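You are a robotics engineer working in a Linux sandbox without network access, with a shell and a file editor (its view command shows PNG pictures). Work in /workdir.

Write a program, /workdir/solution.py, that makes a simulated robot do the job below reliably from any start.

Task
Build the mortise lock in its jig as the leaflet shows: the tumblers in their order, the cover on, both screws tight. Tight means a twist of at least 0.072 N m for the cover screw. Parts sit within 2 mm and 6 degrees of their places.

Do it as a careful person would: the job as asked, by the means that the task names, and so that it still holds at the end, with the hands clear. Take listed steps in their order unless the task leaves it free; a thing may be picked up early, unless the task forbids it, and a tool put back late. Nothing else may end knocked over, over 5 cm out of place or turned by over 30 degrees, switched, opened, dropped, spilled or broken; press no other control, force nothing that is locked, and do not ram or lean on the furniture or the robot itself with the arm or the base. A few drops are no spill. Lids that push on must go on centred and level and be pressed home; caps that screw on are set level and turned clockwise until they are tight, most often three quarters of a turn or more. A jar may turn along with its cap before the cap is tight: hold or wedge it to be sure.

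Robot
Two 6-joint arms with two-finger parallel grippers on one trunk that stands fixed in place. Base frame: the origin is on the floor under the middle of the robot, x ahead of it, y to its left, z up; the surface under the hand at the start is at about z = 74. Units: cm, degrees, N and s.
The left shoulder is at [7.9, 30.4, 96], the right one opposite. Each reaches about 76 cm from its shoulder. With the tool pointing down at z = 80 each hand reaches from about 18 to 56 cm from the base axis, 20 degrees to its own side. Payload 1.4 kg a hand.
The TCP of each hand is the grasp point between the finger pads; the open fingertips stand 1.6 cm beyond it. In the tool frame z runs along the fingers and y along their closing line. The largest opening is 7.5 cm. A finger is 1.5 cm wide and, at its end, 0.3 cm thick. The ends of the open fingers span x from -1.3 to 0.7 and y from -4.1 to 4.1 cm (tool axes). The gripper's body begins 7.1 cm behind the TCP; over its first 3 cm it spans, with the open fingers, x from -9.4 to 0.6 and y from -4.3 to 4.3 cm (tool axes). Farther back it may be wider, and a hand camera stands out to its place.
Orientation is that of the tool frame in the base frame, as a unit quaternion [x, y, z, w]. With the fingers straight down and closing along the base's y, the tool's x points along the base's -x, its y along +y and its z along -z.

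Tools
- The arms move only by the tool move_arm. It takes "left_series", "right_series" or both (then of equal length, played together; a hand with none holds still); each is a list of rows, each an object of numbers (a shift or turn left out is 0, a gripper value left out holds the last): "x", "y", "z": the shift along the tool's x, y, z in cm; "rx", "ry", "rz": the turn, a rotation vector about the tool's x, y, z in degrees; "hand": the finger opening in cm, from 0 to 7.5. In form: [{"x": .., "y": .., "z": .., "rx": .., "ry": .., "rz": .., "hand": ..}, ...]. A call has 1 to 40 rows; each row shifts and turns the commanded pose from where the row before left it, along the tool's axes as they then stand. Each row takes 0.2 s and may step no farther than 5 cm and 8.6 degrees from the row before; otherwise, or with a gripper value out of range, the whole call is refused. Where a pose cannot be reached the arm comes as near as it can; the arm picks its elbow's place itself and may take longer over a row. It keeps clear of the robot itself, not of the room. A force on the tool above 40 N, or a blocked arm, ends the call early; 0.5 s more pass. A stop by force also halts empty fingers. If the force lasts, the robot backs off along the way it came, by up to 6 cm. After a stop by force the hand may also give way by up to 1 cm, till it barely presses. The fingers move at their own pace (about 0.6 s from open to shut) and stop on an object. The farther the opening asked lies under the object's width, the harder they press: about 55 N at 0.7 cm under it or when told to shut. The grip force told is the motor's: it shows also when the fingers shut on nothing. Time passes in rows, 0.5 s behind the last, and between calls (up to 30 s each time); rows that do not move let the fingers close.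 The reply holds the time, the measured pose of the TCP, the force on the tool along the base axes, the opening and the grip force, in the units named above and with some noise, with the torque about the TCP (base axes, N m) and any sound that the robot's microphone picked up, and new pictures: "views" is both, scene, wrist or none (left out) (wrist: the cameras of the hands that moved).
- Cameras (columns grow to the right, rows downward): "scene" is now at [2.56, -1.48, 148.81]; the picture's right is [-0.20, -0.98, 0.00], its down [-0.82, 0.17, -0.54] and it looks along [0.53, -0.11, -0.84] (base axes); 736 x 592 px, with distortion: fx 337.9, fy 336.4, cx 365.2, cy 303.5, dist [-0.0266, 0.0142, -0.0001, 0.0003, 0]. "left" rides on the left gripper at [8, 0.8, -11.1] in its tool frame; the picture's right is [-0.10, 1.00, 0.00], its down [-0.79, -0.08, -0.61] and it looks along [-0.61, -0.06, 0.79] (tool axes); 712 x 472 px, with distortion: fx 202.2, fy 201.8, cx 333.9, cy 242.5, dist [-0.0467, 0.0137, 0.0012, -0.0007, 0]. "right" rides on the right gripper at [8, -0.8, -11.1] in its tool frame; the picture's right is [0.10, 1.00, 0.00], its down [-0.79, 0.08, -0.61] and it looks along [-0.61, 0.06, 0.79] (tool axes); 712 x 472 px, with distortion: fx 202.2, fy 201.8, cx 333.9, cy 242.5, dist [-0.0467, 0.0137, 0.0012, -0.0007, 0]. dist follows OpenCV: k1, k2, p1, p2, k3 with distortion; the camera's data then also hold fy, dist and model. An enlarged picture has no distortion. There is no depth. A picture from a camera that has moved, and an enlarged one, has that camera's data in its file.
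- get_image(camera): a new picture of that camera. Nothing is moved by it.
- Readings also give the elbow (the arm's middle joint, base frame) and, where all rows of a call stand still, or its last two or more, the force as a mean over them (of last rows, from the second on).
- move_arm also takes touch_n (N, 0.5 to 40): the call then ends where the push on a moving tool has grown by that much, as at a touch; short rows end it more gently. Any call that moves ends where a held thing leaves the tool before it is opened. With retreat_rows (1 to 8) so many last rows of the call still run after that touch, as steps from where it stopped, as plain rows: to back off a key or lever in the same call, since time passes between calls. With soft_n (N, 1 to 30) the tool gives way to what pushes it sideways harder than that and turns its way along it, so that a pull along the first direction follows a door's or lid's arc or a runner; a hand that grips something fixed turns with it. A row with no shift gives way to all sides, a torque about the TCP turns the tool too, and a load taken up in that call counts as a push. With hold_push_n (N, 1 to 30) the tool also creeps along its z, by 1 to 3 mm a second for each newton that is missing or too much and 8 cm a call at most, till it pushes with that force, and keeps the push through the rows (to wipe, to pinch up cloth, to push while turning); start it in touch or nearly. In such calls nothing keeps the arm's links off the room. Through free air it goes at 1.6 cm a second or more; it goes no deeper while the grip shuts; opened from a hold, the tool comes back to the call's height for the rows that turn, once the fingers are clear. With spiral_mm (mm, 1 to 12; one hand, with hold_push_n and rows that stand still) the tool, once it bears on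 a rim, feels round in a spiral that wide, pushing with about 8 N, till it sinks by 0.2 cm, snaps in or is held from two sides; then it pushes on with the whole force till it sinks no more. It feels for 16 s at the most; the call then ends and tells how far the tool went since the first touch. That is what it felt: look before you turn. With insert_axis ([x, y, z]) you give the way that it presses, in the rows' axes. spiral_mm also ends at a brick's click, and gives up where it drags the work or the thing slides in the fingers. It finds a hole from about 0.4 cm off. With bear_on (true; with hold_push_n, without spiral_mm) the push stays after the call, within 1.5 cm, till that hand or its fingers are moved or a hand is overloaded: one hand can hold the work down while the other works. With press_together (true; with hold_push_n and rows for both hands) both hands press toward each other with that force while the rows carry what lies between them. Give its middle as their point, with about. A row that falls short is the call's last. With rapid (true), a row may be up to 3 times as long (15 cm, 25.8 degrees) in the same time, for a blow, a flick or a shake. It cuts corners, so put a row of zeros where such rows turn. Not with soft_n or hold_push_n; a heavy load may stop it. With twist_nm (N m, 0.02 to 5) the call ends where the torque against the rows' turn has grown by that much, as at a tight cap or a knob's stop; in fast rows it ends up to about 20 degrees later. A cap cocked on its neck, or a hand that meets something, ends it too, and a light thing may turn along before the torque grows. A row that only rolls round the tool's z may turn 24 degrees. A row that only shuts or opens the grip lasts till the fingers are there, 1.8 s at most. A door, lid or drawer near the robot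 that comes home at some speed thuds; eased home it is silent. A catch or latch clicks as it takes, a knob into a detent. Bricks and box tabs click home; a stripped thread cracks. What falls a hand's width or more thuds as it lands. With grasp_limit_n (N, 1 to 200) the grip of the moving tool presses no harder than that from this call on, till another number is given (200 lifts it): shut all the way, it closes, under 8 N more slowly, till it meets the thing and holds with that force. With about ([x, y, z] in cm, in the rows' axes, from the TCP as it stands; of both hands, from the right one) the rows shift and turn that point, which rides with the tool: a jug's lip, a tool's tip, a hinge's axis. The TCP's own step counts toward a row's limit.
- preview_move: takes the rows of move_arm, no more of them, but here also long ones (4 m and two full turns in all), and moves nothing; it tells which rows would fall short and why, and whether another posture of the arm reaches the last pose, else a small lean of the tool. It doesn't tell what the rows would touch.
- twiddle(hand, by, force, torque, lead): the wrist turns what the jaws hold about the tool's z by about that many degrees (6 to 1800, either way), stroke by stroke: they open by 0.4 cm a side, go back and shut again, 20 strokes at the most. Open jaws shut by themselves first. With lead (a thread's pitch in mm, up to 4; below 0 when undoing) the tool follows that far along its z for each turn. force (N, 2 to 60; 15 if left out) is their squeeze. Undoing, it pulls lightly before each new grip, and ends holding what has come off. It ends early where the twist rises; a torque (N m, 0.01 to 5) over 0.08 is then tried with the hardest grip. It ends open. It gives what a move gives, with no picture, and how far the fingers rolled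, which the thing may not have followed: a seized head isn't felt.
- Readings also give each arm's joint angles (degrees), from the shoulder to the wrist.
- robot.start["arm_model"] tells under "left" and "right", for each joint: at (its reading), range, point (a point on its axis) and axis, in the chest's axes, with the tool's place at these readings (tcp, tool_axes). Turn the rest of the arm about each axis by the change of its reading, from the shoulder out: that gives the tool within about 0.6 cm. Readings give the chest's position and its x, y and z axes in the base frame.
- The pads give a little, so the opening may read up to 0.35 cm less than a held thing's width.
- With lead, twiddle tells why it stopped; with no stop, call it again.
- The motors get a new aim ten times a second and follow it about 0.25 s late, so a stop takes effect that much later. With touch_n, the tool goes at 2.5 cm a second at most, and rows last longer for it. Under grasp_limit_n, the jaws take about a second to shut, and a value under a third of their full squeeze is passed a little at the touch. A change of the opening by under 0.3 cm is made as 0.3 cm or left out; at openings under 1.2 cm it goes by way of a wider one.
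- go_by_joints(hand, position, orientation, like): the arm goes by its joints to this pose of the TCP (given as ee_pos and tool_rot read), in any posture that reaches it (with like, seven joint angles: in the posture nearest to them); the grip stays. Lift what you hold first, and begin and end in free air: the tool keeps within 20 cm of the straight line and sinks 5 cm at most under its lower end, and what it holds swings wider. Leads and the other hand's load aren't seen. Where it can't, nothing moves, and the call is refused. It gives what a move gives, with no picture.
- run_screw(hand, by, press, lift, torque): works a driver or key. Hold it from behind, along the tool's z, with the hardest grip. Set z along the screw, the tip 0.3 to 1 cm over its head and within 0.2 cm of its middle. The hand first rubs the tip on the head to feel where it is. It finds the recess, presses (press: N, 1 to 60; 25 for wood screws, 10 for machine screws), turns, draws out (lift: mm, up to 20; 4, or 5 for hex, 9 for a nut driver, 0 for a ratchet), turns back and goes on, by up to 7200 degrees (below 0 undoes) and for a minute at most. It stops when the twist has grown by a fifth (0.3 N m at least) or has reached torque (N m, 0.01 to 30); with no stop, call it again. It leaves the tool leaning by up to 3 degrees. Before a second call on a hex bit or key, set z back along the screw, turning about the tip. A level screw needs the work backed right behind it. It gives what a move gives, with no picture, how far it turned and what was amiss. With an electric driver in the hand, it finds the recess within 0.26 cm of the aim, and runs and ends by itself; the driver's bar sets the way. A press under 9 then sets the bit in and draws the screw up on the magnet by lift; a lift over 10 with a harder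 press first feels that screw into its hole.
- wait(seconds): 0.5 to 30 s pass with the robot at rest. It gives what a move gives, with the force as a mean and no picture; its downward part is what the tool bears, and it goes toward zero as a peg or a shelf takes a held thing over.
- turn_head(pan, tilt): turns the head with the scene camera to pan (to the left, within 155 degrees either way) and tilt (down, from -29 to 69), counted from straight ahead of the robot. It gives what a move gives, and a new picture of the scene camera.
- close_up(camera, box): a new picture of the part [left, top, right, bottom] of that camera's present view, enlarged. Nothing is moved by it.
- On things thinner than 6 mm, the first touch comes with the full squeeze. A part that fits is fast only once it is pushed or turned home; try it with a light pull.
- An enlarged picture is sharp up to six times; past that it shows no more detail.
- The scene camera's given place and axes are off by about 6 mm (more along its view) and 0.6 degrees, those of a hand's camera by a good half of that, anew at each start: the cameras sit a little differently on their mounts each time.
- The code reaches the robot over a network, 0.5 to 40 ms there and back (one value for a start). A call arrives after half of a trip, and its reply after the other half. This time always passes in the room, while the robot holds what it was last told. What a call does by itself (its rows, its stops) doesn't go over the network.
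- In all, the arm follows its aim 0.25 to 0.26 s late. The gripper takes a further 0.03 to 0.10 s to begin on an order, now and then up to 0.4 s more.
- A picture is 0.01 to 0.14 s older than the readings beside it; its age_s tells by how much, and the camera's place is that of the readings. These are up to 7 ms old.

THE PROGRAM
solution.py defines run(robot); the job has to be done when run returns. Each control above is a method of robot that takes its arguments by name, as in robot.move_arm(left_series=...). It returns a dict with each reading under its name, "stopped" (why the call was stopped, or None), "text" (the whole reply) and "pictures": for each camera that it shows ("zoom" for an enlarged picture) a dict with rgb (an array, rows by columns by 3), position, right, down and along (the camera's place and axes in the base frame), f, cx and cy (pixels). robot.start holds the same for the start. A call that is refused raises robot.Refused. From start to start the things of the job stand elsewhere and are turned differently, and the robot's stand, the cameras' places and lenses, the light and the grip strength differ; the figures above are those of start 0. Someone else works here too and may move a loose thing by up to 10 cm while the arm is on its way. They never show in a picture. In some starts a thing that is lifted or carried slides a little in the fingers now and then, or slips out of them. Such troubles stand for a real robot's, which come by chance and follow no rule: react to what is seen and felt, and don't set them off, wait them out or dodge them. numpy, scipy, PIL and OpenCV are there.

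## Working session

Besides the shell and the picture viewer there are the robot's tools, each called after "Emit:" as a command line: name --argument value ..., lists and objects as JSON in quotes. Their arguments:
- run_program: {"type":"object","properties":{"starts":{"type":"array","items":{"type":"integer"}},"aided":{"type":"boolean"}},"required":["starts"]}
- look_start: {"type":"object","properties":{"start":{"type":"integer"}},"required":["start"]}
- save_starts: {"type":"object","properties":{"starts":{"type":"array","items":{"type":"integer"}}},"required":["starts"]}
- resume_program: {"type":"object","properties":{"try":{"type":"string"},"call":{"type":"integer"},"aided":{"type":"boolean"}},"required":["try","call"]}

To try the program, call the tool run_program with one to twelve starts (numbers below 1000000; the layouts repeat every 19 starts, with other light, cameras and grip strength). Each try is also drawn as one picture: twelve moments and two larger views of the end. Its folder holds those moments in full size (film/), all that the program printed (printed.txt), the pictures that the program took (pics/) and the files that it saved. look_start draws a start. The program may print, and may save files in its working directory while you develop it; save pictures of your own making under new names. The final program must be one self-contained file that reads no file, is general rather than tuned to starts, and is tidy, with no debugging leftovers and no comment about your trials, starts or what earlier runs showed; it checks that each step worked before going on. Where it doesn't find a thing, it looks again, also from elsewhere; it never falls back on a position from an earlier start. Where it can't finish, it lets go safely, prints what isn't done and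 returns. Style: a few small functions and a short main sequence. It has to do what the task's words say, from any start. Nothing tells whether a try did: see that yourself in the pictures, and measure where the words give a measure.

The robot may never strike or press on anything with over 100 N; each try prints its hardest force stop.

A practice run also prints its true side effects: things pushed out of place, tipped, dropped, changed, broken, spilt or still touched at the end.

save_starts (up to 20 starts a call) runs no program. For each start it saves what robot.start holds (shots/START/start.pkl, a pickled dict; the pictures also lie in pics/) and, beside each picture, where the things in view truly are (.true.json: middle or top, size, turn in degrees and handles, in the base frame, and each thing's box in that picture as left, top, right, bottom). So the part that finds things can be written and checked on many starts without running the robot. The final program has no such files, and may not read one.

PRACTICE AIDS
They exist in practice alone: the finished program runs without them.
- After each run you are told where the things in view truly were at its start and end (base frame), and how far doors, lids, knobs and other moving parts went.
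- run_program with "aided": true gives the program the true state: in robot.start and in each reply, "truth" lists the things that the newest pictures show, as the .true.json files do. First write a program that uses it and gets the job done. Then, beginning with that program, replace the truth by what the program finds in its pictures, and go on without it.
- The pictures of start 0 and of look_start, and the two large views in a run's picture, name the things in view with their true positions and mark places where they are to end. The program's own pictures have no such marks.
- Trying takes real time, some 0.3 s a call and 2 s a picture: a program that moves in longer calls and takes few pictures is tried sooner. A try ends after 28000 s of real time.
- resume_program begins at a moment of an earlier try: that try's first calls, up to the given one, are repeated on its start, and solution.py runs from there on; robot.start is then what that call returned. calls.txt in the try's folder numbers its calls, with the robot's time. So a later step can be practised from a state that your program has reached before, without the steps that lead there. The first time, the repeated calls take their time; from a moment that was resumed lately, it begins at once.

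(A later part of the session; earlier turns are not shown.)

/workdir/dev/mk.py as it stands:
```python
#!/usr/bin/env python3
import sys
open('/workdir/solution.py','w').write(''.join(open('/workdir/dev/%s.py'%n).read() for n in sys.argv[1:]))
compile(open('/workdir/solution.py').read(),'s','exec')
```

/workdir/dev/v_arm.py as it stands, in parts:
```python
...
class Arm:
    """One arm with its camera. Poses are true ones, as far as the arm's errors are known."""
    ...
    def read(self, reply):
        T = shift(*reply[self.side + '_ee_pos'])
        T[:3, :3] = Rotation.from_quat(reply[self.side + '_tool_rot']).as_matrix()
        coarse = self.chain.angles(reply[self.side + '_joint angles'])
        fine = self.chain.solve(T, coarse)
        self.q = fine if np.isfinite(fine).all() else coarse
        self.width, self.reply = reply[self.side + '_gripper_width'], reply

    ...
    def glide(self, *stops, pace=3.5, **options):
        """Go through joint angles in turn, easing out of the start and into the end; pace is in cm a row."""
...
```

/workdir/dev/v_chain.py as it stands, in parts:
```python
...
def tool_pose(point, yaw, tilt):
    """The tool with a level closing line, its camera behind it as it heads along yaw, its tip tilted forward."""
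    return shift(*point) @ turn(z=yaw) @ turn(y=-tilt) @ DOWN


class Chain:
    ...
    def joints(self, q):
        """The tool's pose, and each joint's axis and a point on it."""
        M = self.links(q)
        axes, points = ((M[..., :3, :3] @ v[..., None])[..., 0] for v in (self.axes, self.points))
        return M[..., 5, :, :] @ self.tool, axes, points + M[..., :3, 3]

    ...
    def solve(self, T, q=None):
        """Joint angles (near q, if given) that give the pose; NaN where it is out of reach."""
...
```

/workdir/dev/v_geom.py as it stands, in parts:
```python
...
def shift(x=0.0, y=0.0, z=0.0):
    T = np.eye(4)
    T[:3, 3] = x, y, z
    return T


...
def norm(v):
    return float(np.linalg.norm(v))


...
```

Emit:
run_program --starts '[26]'

```text
start 26: the program ran to its end; ended at 139 s after 162 calls; force stops 0; side effects: none; picture: runs/016_start26/film.png
truly, at the start (base frame, cm): latch bolt middle [61.3, 26.9, 74.8], turned 165.0 degrees; bolt spring middle [48.0, 20.1, 75.1], turned -90.0 degrees; spindle follower middle [31.9, 24.1, 75.1], turned 69.0 degrees; return rocker middle [39.2, 42.2, 74.7], turned -121.0 degrees; throw cam middle [54.4, 38.9, 74.7], turned -45.0 degrees; clutch motor middle [30.0, 9.3, 74.7], turned 163.0 degrees; deadbolt middle [52.7, -27.0, 75.2], turned -170.0 degrees; brass tumbler middle [38.7, -31.5, 75.4], turned -90.0 degrees; black tumbler middle [38.7, -37.0, 75.4], turned -90.0 degrees; steel tumbler middle [38.7, -26.0, 75.4], turned -90.0 degrees; bolt switch middle [38.7, -48.6, 74.7], turned 166.0 degrees; mortise cover middle [36.9, -6.0, 76.2], turned 88.0 degrees; cover screw middle [48.4, -49.3, 74.3], turned 88.0 degrees; cover screw middle [51.5, -48.3, 74.3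], turned -146.0 degrees; bolt parts board middle [43.0, -33.0, 74.8], turned -90.0 degrees; cover plate rest middle [36.7, -3.3, 74.7], turned -88.0 degrees
truly, at the end (base frame, cm): latch bolt middle [61.3, 26.9, 74.8], turned 165.0 degrees; bolt spring middle [48.0, 20.1, 75.1], turned -90.0 degrees; spindle follower middle [31.9, 24.1, 75.1], turned 69.0 degrees; return rocker middle [39.2, 42.2, 74.7], turned -121.0 degrees; throw cam middle [54.4, 38.9, 74.7], turned -45.0 degrees; clutch motor middle [30.0, 9.3, 74.7], turned 163.0 degrees; deadbolt middle [52.7, -27.0, 75.2], turned -170.0 degrees; brass tumbler middle [38.7, -31.5, 75.4], turned -90.0 degrees; steel tumbler middle [38.7, -26.0, 75.4], turned -90.0 degrees; bolt switch middle [38.7, -48.6, 74.7], turned 166.0 degrees; mortise cover middle [36.9, -6.0, 76.2], turned 88.0 degrees; mortise case middle [50.3, -5.0, 76.0], turned -90.0 degrees; cover plate rest middle [36.7, -3.3, 74.7], turned -88.0 degrees; electric cross screwdriver shaft middle [62.8, -30.3, 79.5], turned to 0.0 degrees (shut 0.0, open 360.0); way bar (green end pushed in: it drives in; red: o middle [62.3, -30.5, 84.8], slid to 0.5 (shut -0.5, open 0.5); latch parts board middle [43.5, 22.5, 74.5], turned -90.0 degrees
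truly, parts that move: electric cross screwdriver shaft turns from 0 (shut) to 360 (open) degrees: 0 at the start, 0 to 0 on the way, 0 at the end; way bar (green end pushed in: it drives in; red: o slides from -5 (shut) to 5 (open) mm: 5 at the start, 5 to 5 on the way, 5 at the end
.54 1.05:1.62 1.20:1.60 1.35:1.61 1.50:1.89 1.50:1.97 1.35:1.99 1.20:2.03 1.05:1.81 0.90:1.83 0.75:1.38 0.60:1.36 0.45:1.34 0.30:1.42 0.15:0.88 0.00:0.80 -0.15:0.66 -0.30:0.69 -0.45:-0.02 -0.60:-0.21 -0.75:-0.26 -0.90:-0.30 -1.05:-0.37 -1.20:-0.13 -1.35:-0.87 -1.50:-0.81
[ 0.    0.8   0.89 -1.69  0.    0.  ] [ 1.  1.  1. -1.  1.  1.]
B [[-2.0, -1.3, -5.1], [-1.1, -0.9, -0.3], [1.2, 0.9, 0.9]] descent [0.6 0.8 1.8] [ 0.23  0.74  0.11 -0.12 -0.1  -0.34]
B [[-0.1, 0.6, -0.6], [-1.1, -0.4, 1.6], [1.1, 1.3, 1.8]] descent [ 0.3 -0.6 -1. ] [ 0.04  1.03 -0.   -0.06 -0.4  -0.49]
B [[-1.3, -0.8, -3.3], [0.4, -0.5, 0.1], [-0.0, 0.4, -0.2]] descent [0.1 0.1 3.1] [ 0.06  0.86 -0.23  0.14 -0.4  -0.29]
B [[0.3, -2.1, -1.9], [0.2, -1.0, -1.9], [0.5, -0.0, 0.1]] descent [0.6 1.  5.3] [ 0.37  0.62 -0.34  0.35 -0.13  0.16]
B [[-2.8, 0.1, -1.4], [-1.0, 0.4, 1.9], [1.4, 1.2, 2.8]] descent [1.4 1.  3.3] [ 0.18  0.98 -0.47  0.08 -0.02  0.08]
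B [[-2.2, 0.2, -2.0], [0.9, 0.8, 1.1], [2.4, 0.4, 2.1]] descent [0.9 0.3 2. ] [ 0.11  1.08 -0.52  0.33 -0.17 -0.15]
B [[-0.3, -0.9, 0.2], [-0.0, -0.2, 1.4], [-0.7, -0.4, 1.0]] descent [2.1 1.3 1.4] [ 0.18  1.25 -0.36 -0.25 -0.13  0.02]
B [[0.1, -0.5, -0.0], [1.2, 0.2, 0.7], [-0.2, 0.1, -1.7]] descent [1.7 0.9 2. ] [ 0.21  1.21 -0.47  0.05 -0.23 -0.04]
A [[-4.1, -4.8, -5.9], [4.6, 3.0, 5.0], [-1.5, -4.0, -3.4], [-2.9, -1.4, -1.5]] [0.22 0.78 0.25 0.32 0.3  0.3 ] [ 0.02 -0.72 -1.17 -0.33 -0.42 -0.42]
A [[0.1, -0.1, -0.6], [-0.3, 0.1, -1.3], [0.2, -0.7, 0.9], [-0.4, 0.1, -2.0]] [ 0.13  0.78 -0.37  0.35  0.3   0.3 ] [ 0.12 -0.65 -1.27  0.36 -0.36 -0.38]
A [[0.5, 0.7, 1.3], [0.2, 0.1, 1.2], [0.2, 0.1, 1.2], [-0.1, -0.2, 0.4]] [ 0.13  1.1  -0.37  0.37  0.3   0.3 ] [ 0.07 -0.65 -1.26  0.28 -0.38 -0.47]
A [[1.8, 0.2, 0.1], [-0.1, 0.2, -1.5], [0.5, 0.2, -0.3], [0.8, 0.0, 0.6]] [ 0.14  0.88 -0.45  0.44  0.3   0.3 ] [ 0.06 -0.74 -0.82  0.45 -0.38 -0.47]
A [[1.0, -0.2, 1.7], [-0.2, -1.0, 0.1], [-0.3, -0.8, 0.1], [0.0, 0.1, -0.3]] [ 0.27  0.88 -0.06  0.44  0.3   0.06] [ 0.06 -0.8  -0.82 -0.09 -0.38 -0.41]
A [[-2.1, -1.7, -2.6], [-0.4, 0.2, 1.0], [1.0, 0.9, 0.9], [-0.2, -0.3, 0.2]] [ 0.19  1.04 -0.09  0.61  0.3   0.06] [ 0.05 -0.76 -1.22 -0.09 -0.35 -0.41]
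A [[-0.2, 0.1, 0.8], [0.4, 0.7, -0.2], [-0.2, 0.1, -1.3], [-1.7, -0.6, -2.5]] [ 0.19  1.06 -0.49  0.83  0.3  -0.02] [-0.05 -0.67 -1.55  0.36 -0.28 -0.42]
A [[0.5, 1.8, 2.4], [0.8, 0.1, 1.7], [0.5, -0.7, 0.7], [-0.0, 0.4, -0.2]] [ 0.02  1.13 -0.27  0.61  0.2  -0.02] [-0.04 -0.67 -1.24  0.18 -0.39 -0.42]
```

```bash
cd /workdir; cat runs/016_start26/printed.txt
```

```text
ramp 0 0.00:-0.31 0.08:-0.17 0.16:-0.16 0.24:-0.10 0.32:0.01 0.40:0.08 0.48:0.17 0.56:0.31 0.64:0.31 0.72:0.47 0.80:0.55 0.72:0.51 0.64:0.50 0.56:0.52 0.48:0.45 0.40:0.45 0.32:0.39 0.24:0.38 0.16:0.33 0.08:0.25 0.00:0.25 -0.08:0.23 -0.16:0.09 -0.24:0.08 -0.32:0.03 -0.40:-0.04 -0.48:-0.09 -0.56:-0.13 -0.64:-0.32 -0.72:-0.53
ramp 1 0.00:-0.71 0.15:-0.60 0.30:-0.59 0.45:-0.61 0.60:-0.58 0.75:-0.14 0.90:-0.09 1.05:-0.00 1.20:0.37 1.35:0.38 1.50:0.36 1.50:0.36 1.35:0.35 1.20:0.39 1.05:0.39 0.90:0.44 0.75:0.44 0.60:0.40 0.45:0.29 0.30:0.37 0.15:0.29 0.00:0.27 -0.15:0.27 -0.30:0.34 -0.45:0.32 -0.60:0.28 -0.75:0.26 -0.90:0.14 -1.05:-0.28 -1.20:-0.25 -1.35:-0.30 -1.50:-0.29
ramp 2 0.00:0.65 0.15:0.47 0.30:0.51 0.45:1.14 0.60:1.31 0.75:1.58 0.90:1.54 1.05:1.62 1.20:1.60 1.35:1.61 1.50:1.89 1.50:1.97 1.35:1.99 1.20:2.03 1.05:1.81 0.90:1.83 0.75:1.38 0.60:1.36 0.45:1.34 0.30:1.42 0.15:0.88 0.00:0.80 -0.15:0.66 -0.30:0.69 -0.45:-0.02 -0.60:-0.21 -0.75:-0.26 -0.90:-0.30 -1.05:-0.37 -1.20:-0.13 -1.35:-0.87 -1.50:-0.81
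[ 0.    0.8   0.89 -1.69  0.    0.  ] [ 1.  1.  1. -1.  1.  1.]
B [[-2.0, -1.3, -5.1], [-1.1, -0.9, -0.3], [1.2, 0.9, 0.9]] descent [0.6 0.8 1.8] [ 0.23  0.74  0.11 -0.12 -0.1  -0.34]
B [[-0.1, 0.6, -0.6], [-1.1, -0.4, 1.6], [1.1, 1.3, 1.8]] descent [ 0.3 -0.6 -1. ] [ 0.04  1.03 -0.   -0.06 -0.4  -0.49]
B [[-1.3, -0.8, -3.3], [0.4, -0.5, 0.1], [-0.0, 0.4, -0.2]] descent [0.1 0.1 3.1] [ 0.06  0.86 -0.23  0.14 -0.4  -0.29]
B [[0.3, -2.1, -1.9], [0.2, -1.0, -1.9], [0.5, -0.0, 0.1]] descent [0.6 1.  5.3] [ 0.37  0.62 -0.34  0.35 -0.13  0.16]
B [[-2.8, 0.1, -1.4], [-1.0, 0.4, 1.9], [1.4, 1.2, 2.8]] descent [1.4 1.  3.3] [ 0.18  0.98 -0.47  0.08 -0.02  0.08]
B [[-2.2, 0.2, -2.0], [0.9, 0.8, 1.1], [2.4, 0.4, 2.1]] descent [0.9 0.3 2. ] [ 0.11  1.08 -0.52  0.33 -0.17 -0.15]
B [[-0.3, -0.9, 0.2], [-0.0, -0.2, 1.4], [-0.7, -0.4, 1.0]] descent [2.1 1.3 1.4] [ 0.18  1.25 -0.36 -0.25 -0.13  0.02]
B [[0.1, -0.5, -0.0], [1.2, 0.2, 0.7], [-0.2, 0.1, -1.7]] descent [1.7 0.9 2. ] [ 0.21  1.21 -0.47  0.05 -0.23 -0.04]
A [[-4.1, -4.8, -5.9], [4.6, 3.0, 5.0], [-1.5, -4.0, -3.4], [-2.9, -1.4, -1.5]] [0.22 0.78 0.25 0.32 0.3  0.3 ] [ 0.02 -0.72 -1.17 -0.33 -0.42 -0.42]
A [[0.1, -0.1, -0.6], [-0.3, 0.1, -1.3], [0.2, -0.7, 0.9], [-0.4, 0.1, -2.0]] [ 0.13  0.78 -0.37  0.35  0.3   0.3 ] [ 0.12 -0.65 -1.27  0.36 -0.36 -0.38]
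A [[0.5, 0.7, 1.3], [0.2, 0.1, 1.2], [0.2, 0.1, 1.2], [-0.1, -0.2, 0.4]] [ 0.13  1.1  -0.37  0.37  0.3   0.3 ] [ 0.07 -0.65 -1.26  0.28 -0.38 -0.47]
A [[1.8, 0.2, 0.1], [-0.1, 0.2, -1.5], [0.5, 0.2, -0.3], [0.8, 0.0, 0.6]] [ 0.14  0.88 -0.45  0.44  0.3   0.3 ] [ 0.06 -0.74 -0.82  0.45 -0.38 -0.47]
A [[1.0, -0.2, 1.7], [-0.2, -1.0, 0.1], [-0.3, -0.8, 0.1], [0.0, 0.1, -0.3]] [ 0.27  0.88 -0.06  0.44  0.3   0.06] [ 0.06 -0.8  -0.82 -0.09 -0.38 -0.41]
A [[-2.1, -1.7, -2.6], [-0.4, 0.2, 1.0], [1.0, 0.9, 0.9], [-0.2, -0.3, 0.2]] [ 0.19  1.04 -0.09  0.61  0.3   0.06] [ 0.05 -0.76 -1.22 -0.09 -0.35 -0.41]
A [[-0.2, 0.1, 0.8], [0.4, 0.7, -0.2], [-0.2, 0.1, -1.3], [-1.7, -0.6, -2.5]] [ 0.19  1.06 -0.49  0.83  0.3  -0.02] [-0.05 -0.67 -1.55  0.36 -0.28 -0.42]
A [[0.5, 1.8, 2.4], [0.8, 0.1, 1.7], [0.5, -0.7, 0.7], [-0.0, 0.4, -0.2]] [ 0.02  1.13 -0.27  0.61  0.2  -0.02] [-0.04 -0.67 -1.24  0.18 -0.39 -0.42]
```

```bash
cd /workdir/dev; cat > x17.py <<'E'

def send(a,cmds,**k):
    rows=[]
    for c in cmds:
        rows+=a.rows(a.command,c); a.command=c
    a.read(a.robot.move_arm(**{a.side+'_series':rows},**k))
def run(robot):
    a=Arm(robot,'right'); rng=np.random.default_rng(1); ch=a.chain
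    T0=tool_pose([50,-5,81],10,20); q0=ch.solve(T0)
    a.glide(q0); send(a,[a.q.copy()]); print(a.reply['right_ee_pos'],a.reply['right_tool_rot'],a.reply['right_joint angles'])
    pos=lambda: np.array(a.reply['right_ee_pos'])
    def basis():
        U,ax,p=ch.joints(a.q); return np.radians(np.cross(ax,U[:3,3]-p))
    for j,st in ((0,.06),(3,.12)):
        base=a.command.copy(); out=[]; p0=pos(); d=basis()[j]
        for k in [*range(1,9),*range(7,-9,-1),*range(-7,1)]:
            c=base.copy(); c[j]+=k*st; send(a,[c]); e=pos()-p0; out.append((k*st,e@d/(d@d),10*norm(e-d*(e@d)/(d@d))))
        print('ramp',j,' '.join('%.2f:%.2f(%.1f)'%o for o in out))
    base=a.command.copy(); out=[]
    for k in range(6):
        for s in (1,-1):
            q=a.q.copy(); p0=pos(); B=basis(); c=a.command.copy(); c[1]=base[1]+(1.4 if s>0 else -1.2)
            send(a,[(a.command+c)/2,c]); out.append(np.round(np.linalg.solve(B[[0,1,3]].T,pos()-p0)*np.linalg.norm(B[[0,1,3]],axis=1)*10,1).tolist())
    print('arc',out)
    T=tool_pose([44,-42,78],0,5); a.glide(ch.solve(shift(z=5)@T0)); a.glide(ch.solve(shift(z=8,y=-15)@T),hand=1.5); T=tool_pose([44,-57,77.5],0,5); a.glide(ch.solve(T))
    q=a.q; lead=a.command-a.q; out=[]
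    for z in np.arange(.4,4.1,.4):
        send(a,[ch.solve(shift(z=-z)@T,q)+lead]); out.append('%.1f:%.2f,%.0fN'%(z,pos()[2],a.reply['right_ft_force'][2]))
    print('press',out); a.glide(ch.solve(shift(z=3)@T))
E
python3 mk.py v_geom v_case v_parts v_chain v_arm v_scene x_log x17
```

```text
(no output)
```

Emit:
run_program --starts '[26]'

```text
start 26: the program ran to its end; ended at 80 s after 92 calls; force stops 0; side effects: none; picture: runs/017_start26/film.png
truly, at the start (base frame, cm): latch bolt middle [61.3, 26.9, 74.8], turned 165.0 degrees; bolt spring middle [48.0, 20.1, 75.1], turned -90.0 degrees; spindle follower middle [31.9, 24.1, 75.1], turned 69.0 degrees; return rocker middle [39.2, 42.2, 74.7], turned -121.0 degrees; throw cam middle [54.4, 38.9, 74.7], turned -45.0 degrees; clutch motor middle [30.0, 9.3, 74.7], turned 163.0 degrees; deadbolt middle [52.7, -27.0, 75.2], turned -170.0 degrees; brass tumbler middle [38.7, -31.5, 75.4], turned -90.0 degrees; black tumbler middle [38.7, -37.0, 75.4], turned -90.0 degrees; steel tumbler middle [38.7, -26.0, 75.4], turned -90.0 degrees; bolt switch middle [38.7, -48.6, 74.7], turned 166.0 degrees; mortise cover middle [36.9, -6.0, 76.2], turned 88.0 degrees; cover screw middle [48.4, -49.3, 74.3], turned 88.0 degrees; cover screw middle [51.5, -48.3, 74.3], turned -146.0 degrees; bolt parts board middle [43.0, -33.0, 74.8], turned -90.0 degrees; cover plate rest middle [36.7, -3.3, 74.7], turned -88.0 degrees
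truly, at the end (base frame, cm): latch bolt middle [61.3, 26.9, 74.8], turned 165.0 degrees; bolt spring middle [48.0, 20.1, 75.1], turned -90.0 degrees; spindle follower middle [31.9, 24.1, 75.1], turned 69.0 degrees; return rocker middle [39.2, 42.2, 74.7], turned -121.0 degrees; throw cam middle [54.4, 38.9, 74.7], turned -45.0 degrees; clutch motor middle [30.0, 9.3, 74.7], turned 163.0 degrees; deadbolt middle [52.7, -27.0, 75.2], turned -170.0 degrees; brass tumbler middle [38.7, -31.5, 75.4], turned -90.0 degrees; black tumbler middle [38.7, -37.0, 75.4], turned -90.0 degrees; steel tumbler middle [38.7, -26.0, 75.4], turned -90.0 degrees; bolt switch middle [38.7, -48.6, 74.7], turned 166.0 degrees; mortise cover middle [36.9, -6.0, 76.2], turned 88.0 degrees; cover screw middle [48.4, -49.3, 74.3], turned 88.0 degrees; cover screw middle [51.5, -48.3, 74.3], turned -146.0 degrees; bolt parts board middle [43.0, -33.0, 74.8], turned -90.0 degrees; tool block middle [66.0, -41.7, 77.5], turned -62.0 degrees
[50.1, -4.96, 81.09] [-0.085, 0.981, 0.016, 0.175] [30.2, 51.3, 0.0, 69.2, 40.3, 96.8, 19.1]
ramp 0 0.06:0.03(0.1) 0.12:0.07(0.1) 0.18:0.06(0.2) 0.24:0.11(0.2) 0.30:0.13(0.3) 0.36:0.13(0.3) 0.42:0.18(0.9) 0.48:0.24(1.0) 0.42:0.24(1.0) 0.36:0.23(1.1) 0.30:0.19(1.0) 0.24:0.20(1.1) 0.18:0.13(0.9) 0.12:0.15(1.1) 0.06:0.12(1.2) 0.00:0.02(1.1) -0.06:0.02(1.2) -0.12:-0.01(1.2) -0.18:-0.04(1.3) -0.24:-0.04(1.4) -0.30:-0.07(1.3) -0.36:-0.08(1.3) -0.42:-0.11(1.5) -0.48:-0.22(1.3) -0.42:-0.22(1.3) -0.36:-0.20(1.4) -0.30:-0.16(1.1) -0.24:-0.18(1.3) -0.18:-0.19(1.1) -0.12:-0.10(1.4) -0.06:-0.07(1.4) 0.00:-0.04(1.3)
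ramp 3 0.12:-0.00(0.4) 0.24:0.02(0.3) 0.36:0.29(0.1) 0.48:0.30(0.0) 0.60:0.63(2.0) 0.72:0.66(1.7) 0.84:0.68(1.6) 0.96:0.92(0.9) 0.84:0.93(0.7) 0.72:0.93(0.8) 0.60:0.92(0.9) 0.48:0.84(1.2) 0.36:0.51(1.2) 0.24:0.51(1.1) 0.12:0.48(1.1) 0.00:0.25(1.2) -0.12:0.25(1.2) -0.24:-0.02(1.2) -0.36:-0.04(1.0) -0.48:-0.05(1.1) -0.60:-0.30(1.3) -0.72:-0.30(1.3) -0.84:-0.93(0.6) -0.96:-0.94(0.7) -0.84:-0.94(0.7) -0.72:-0.94(0.7) -0.60:-0.91(0.8) -0.48:-0.27(0.9) -0.36:-0.30(1.5) -0.24:-0.29(1.0) -0.12:-0.30(1.1) 0.00:-0.27(1.0)
arc [[0.4, 4.6, 0.9], [-1.0, -3.8, 0.1], [1.4, 3.6, -0.6], [-1.6, -2.2, 1.3], [0.1, 1.5, -1.1], [0.4, -1.4, -0.1], [0.6, 1.1, -0.8], [-0.8, -1.5, 0.8], [0.0, 2.3, -0.0], [-0.5, -3.1, -0.3], [0.7, 4.0, -0.1], [-0.3, -1.4, 1.7]]
press ['0.4:76.67,-0N', '0.8:76.53,0N', '1.2:76.07,1N', '1.6:75.92,1N', '2.0:75.68,2N', '2.4:75.64,5N', '2.8:75.62,5N', '3.2:75.60,7N', '3.6:75.57,8N', '4.0:75.55,12N']
```

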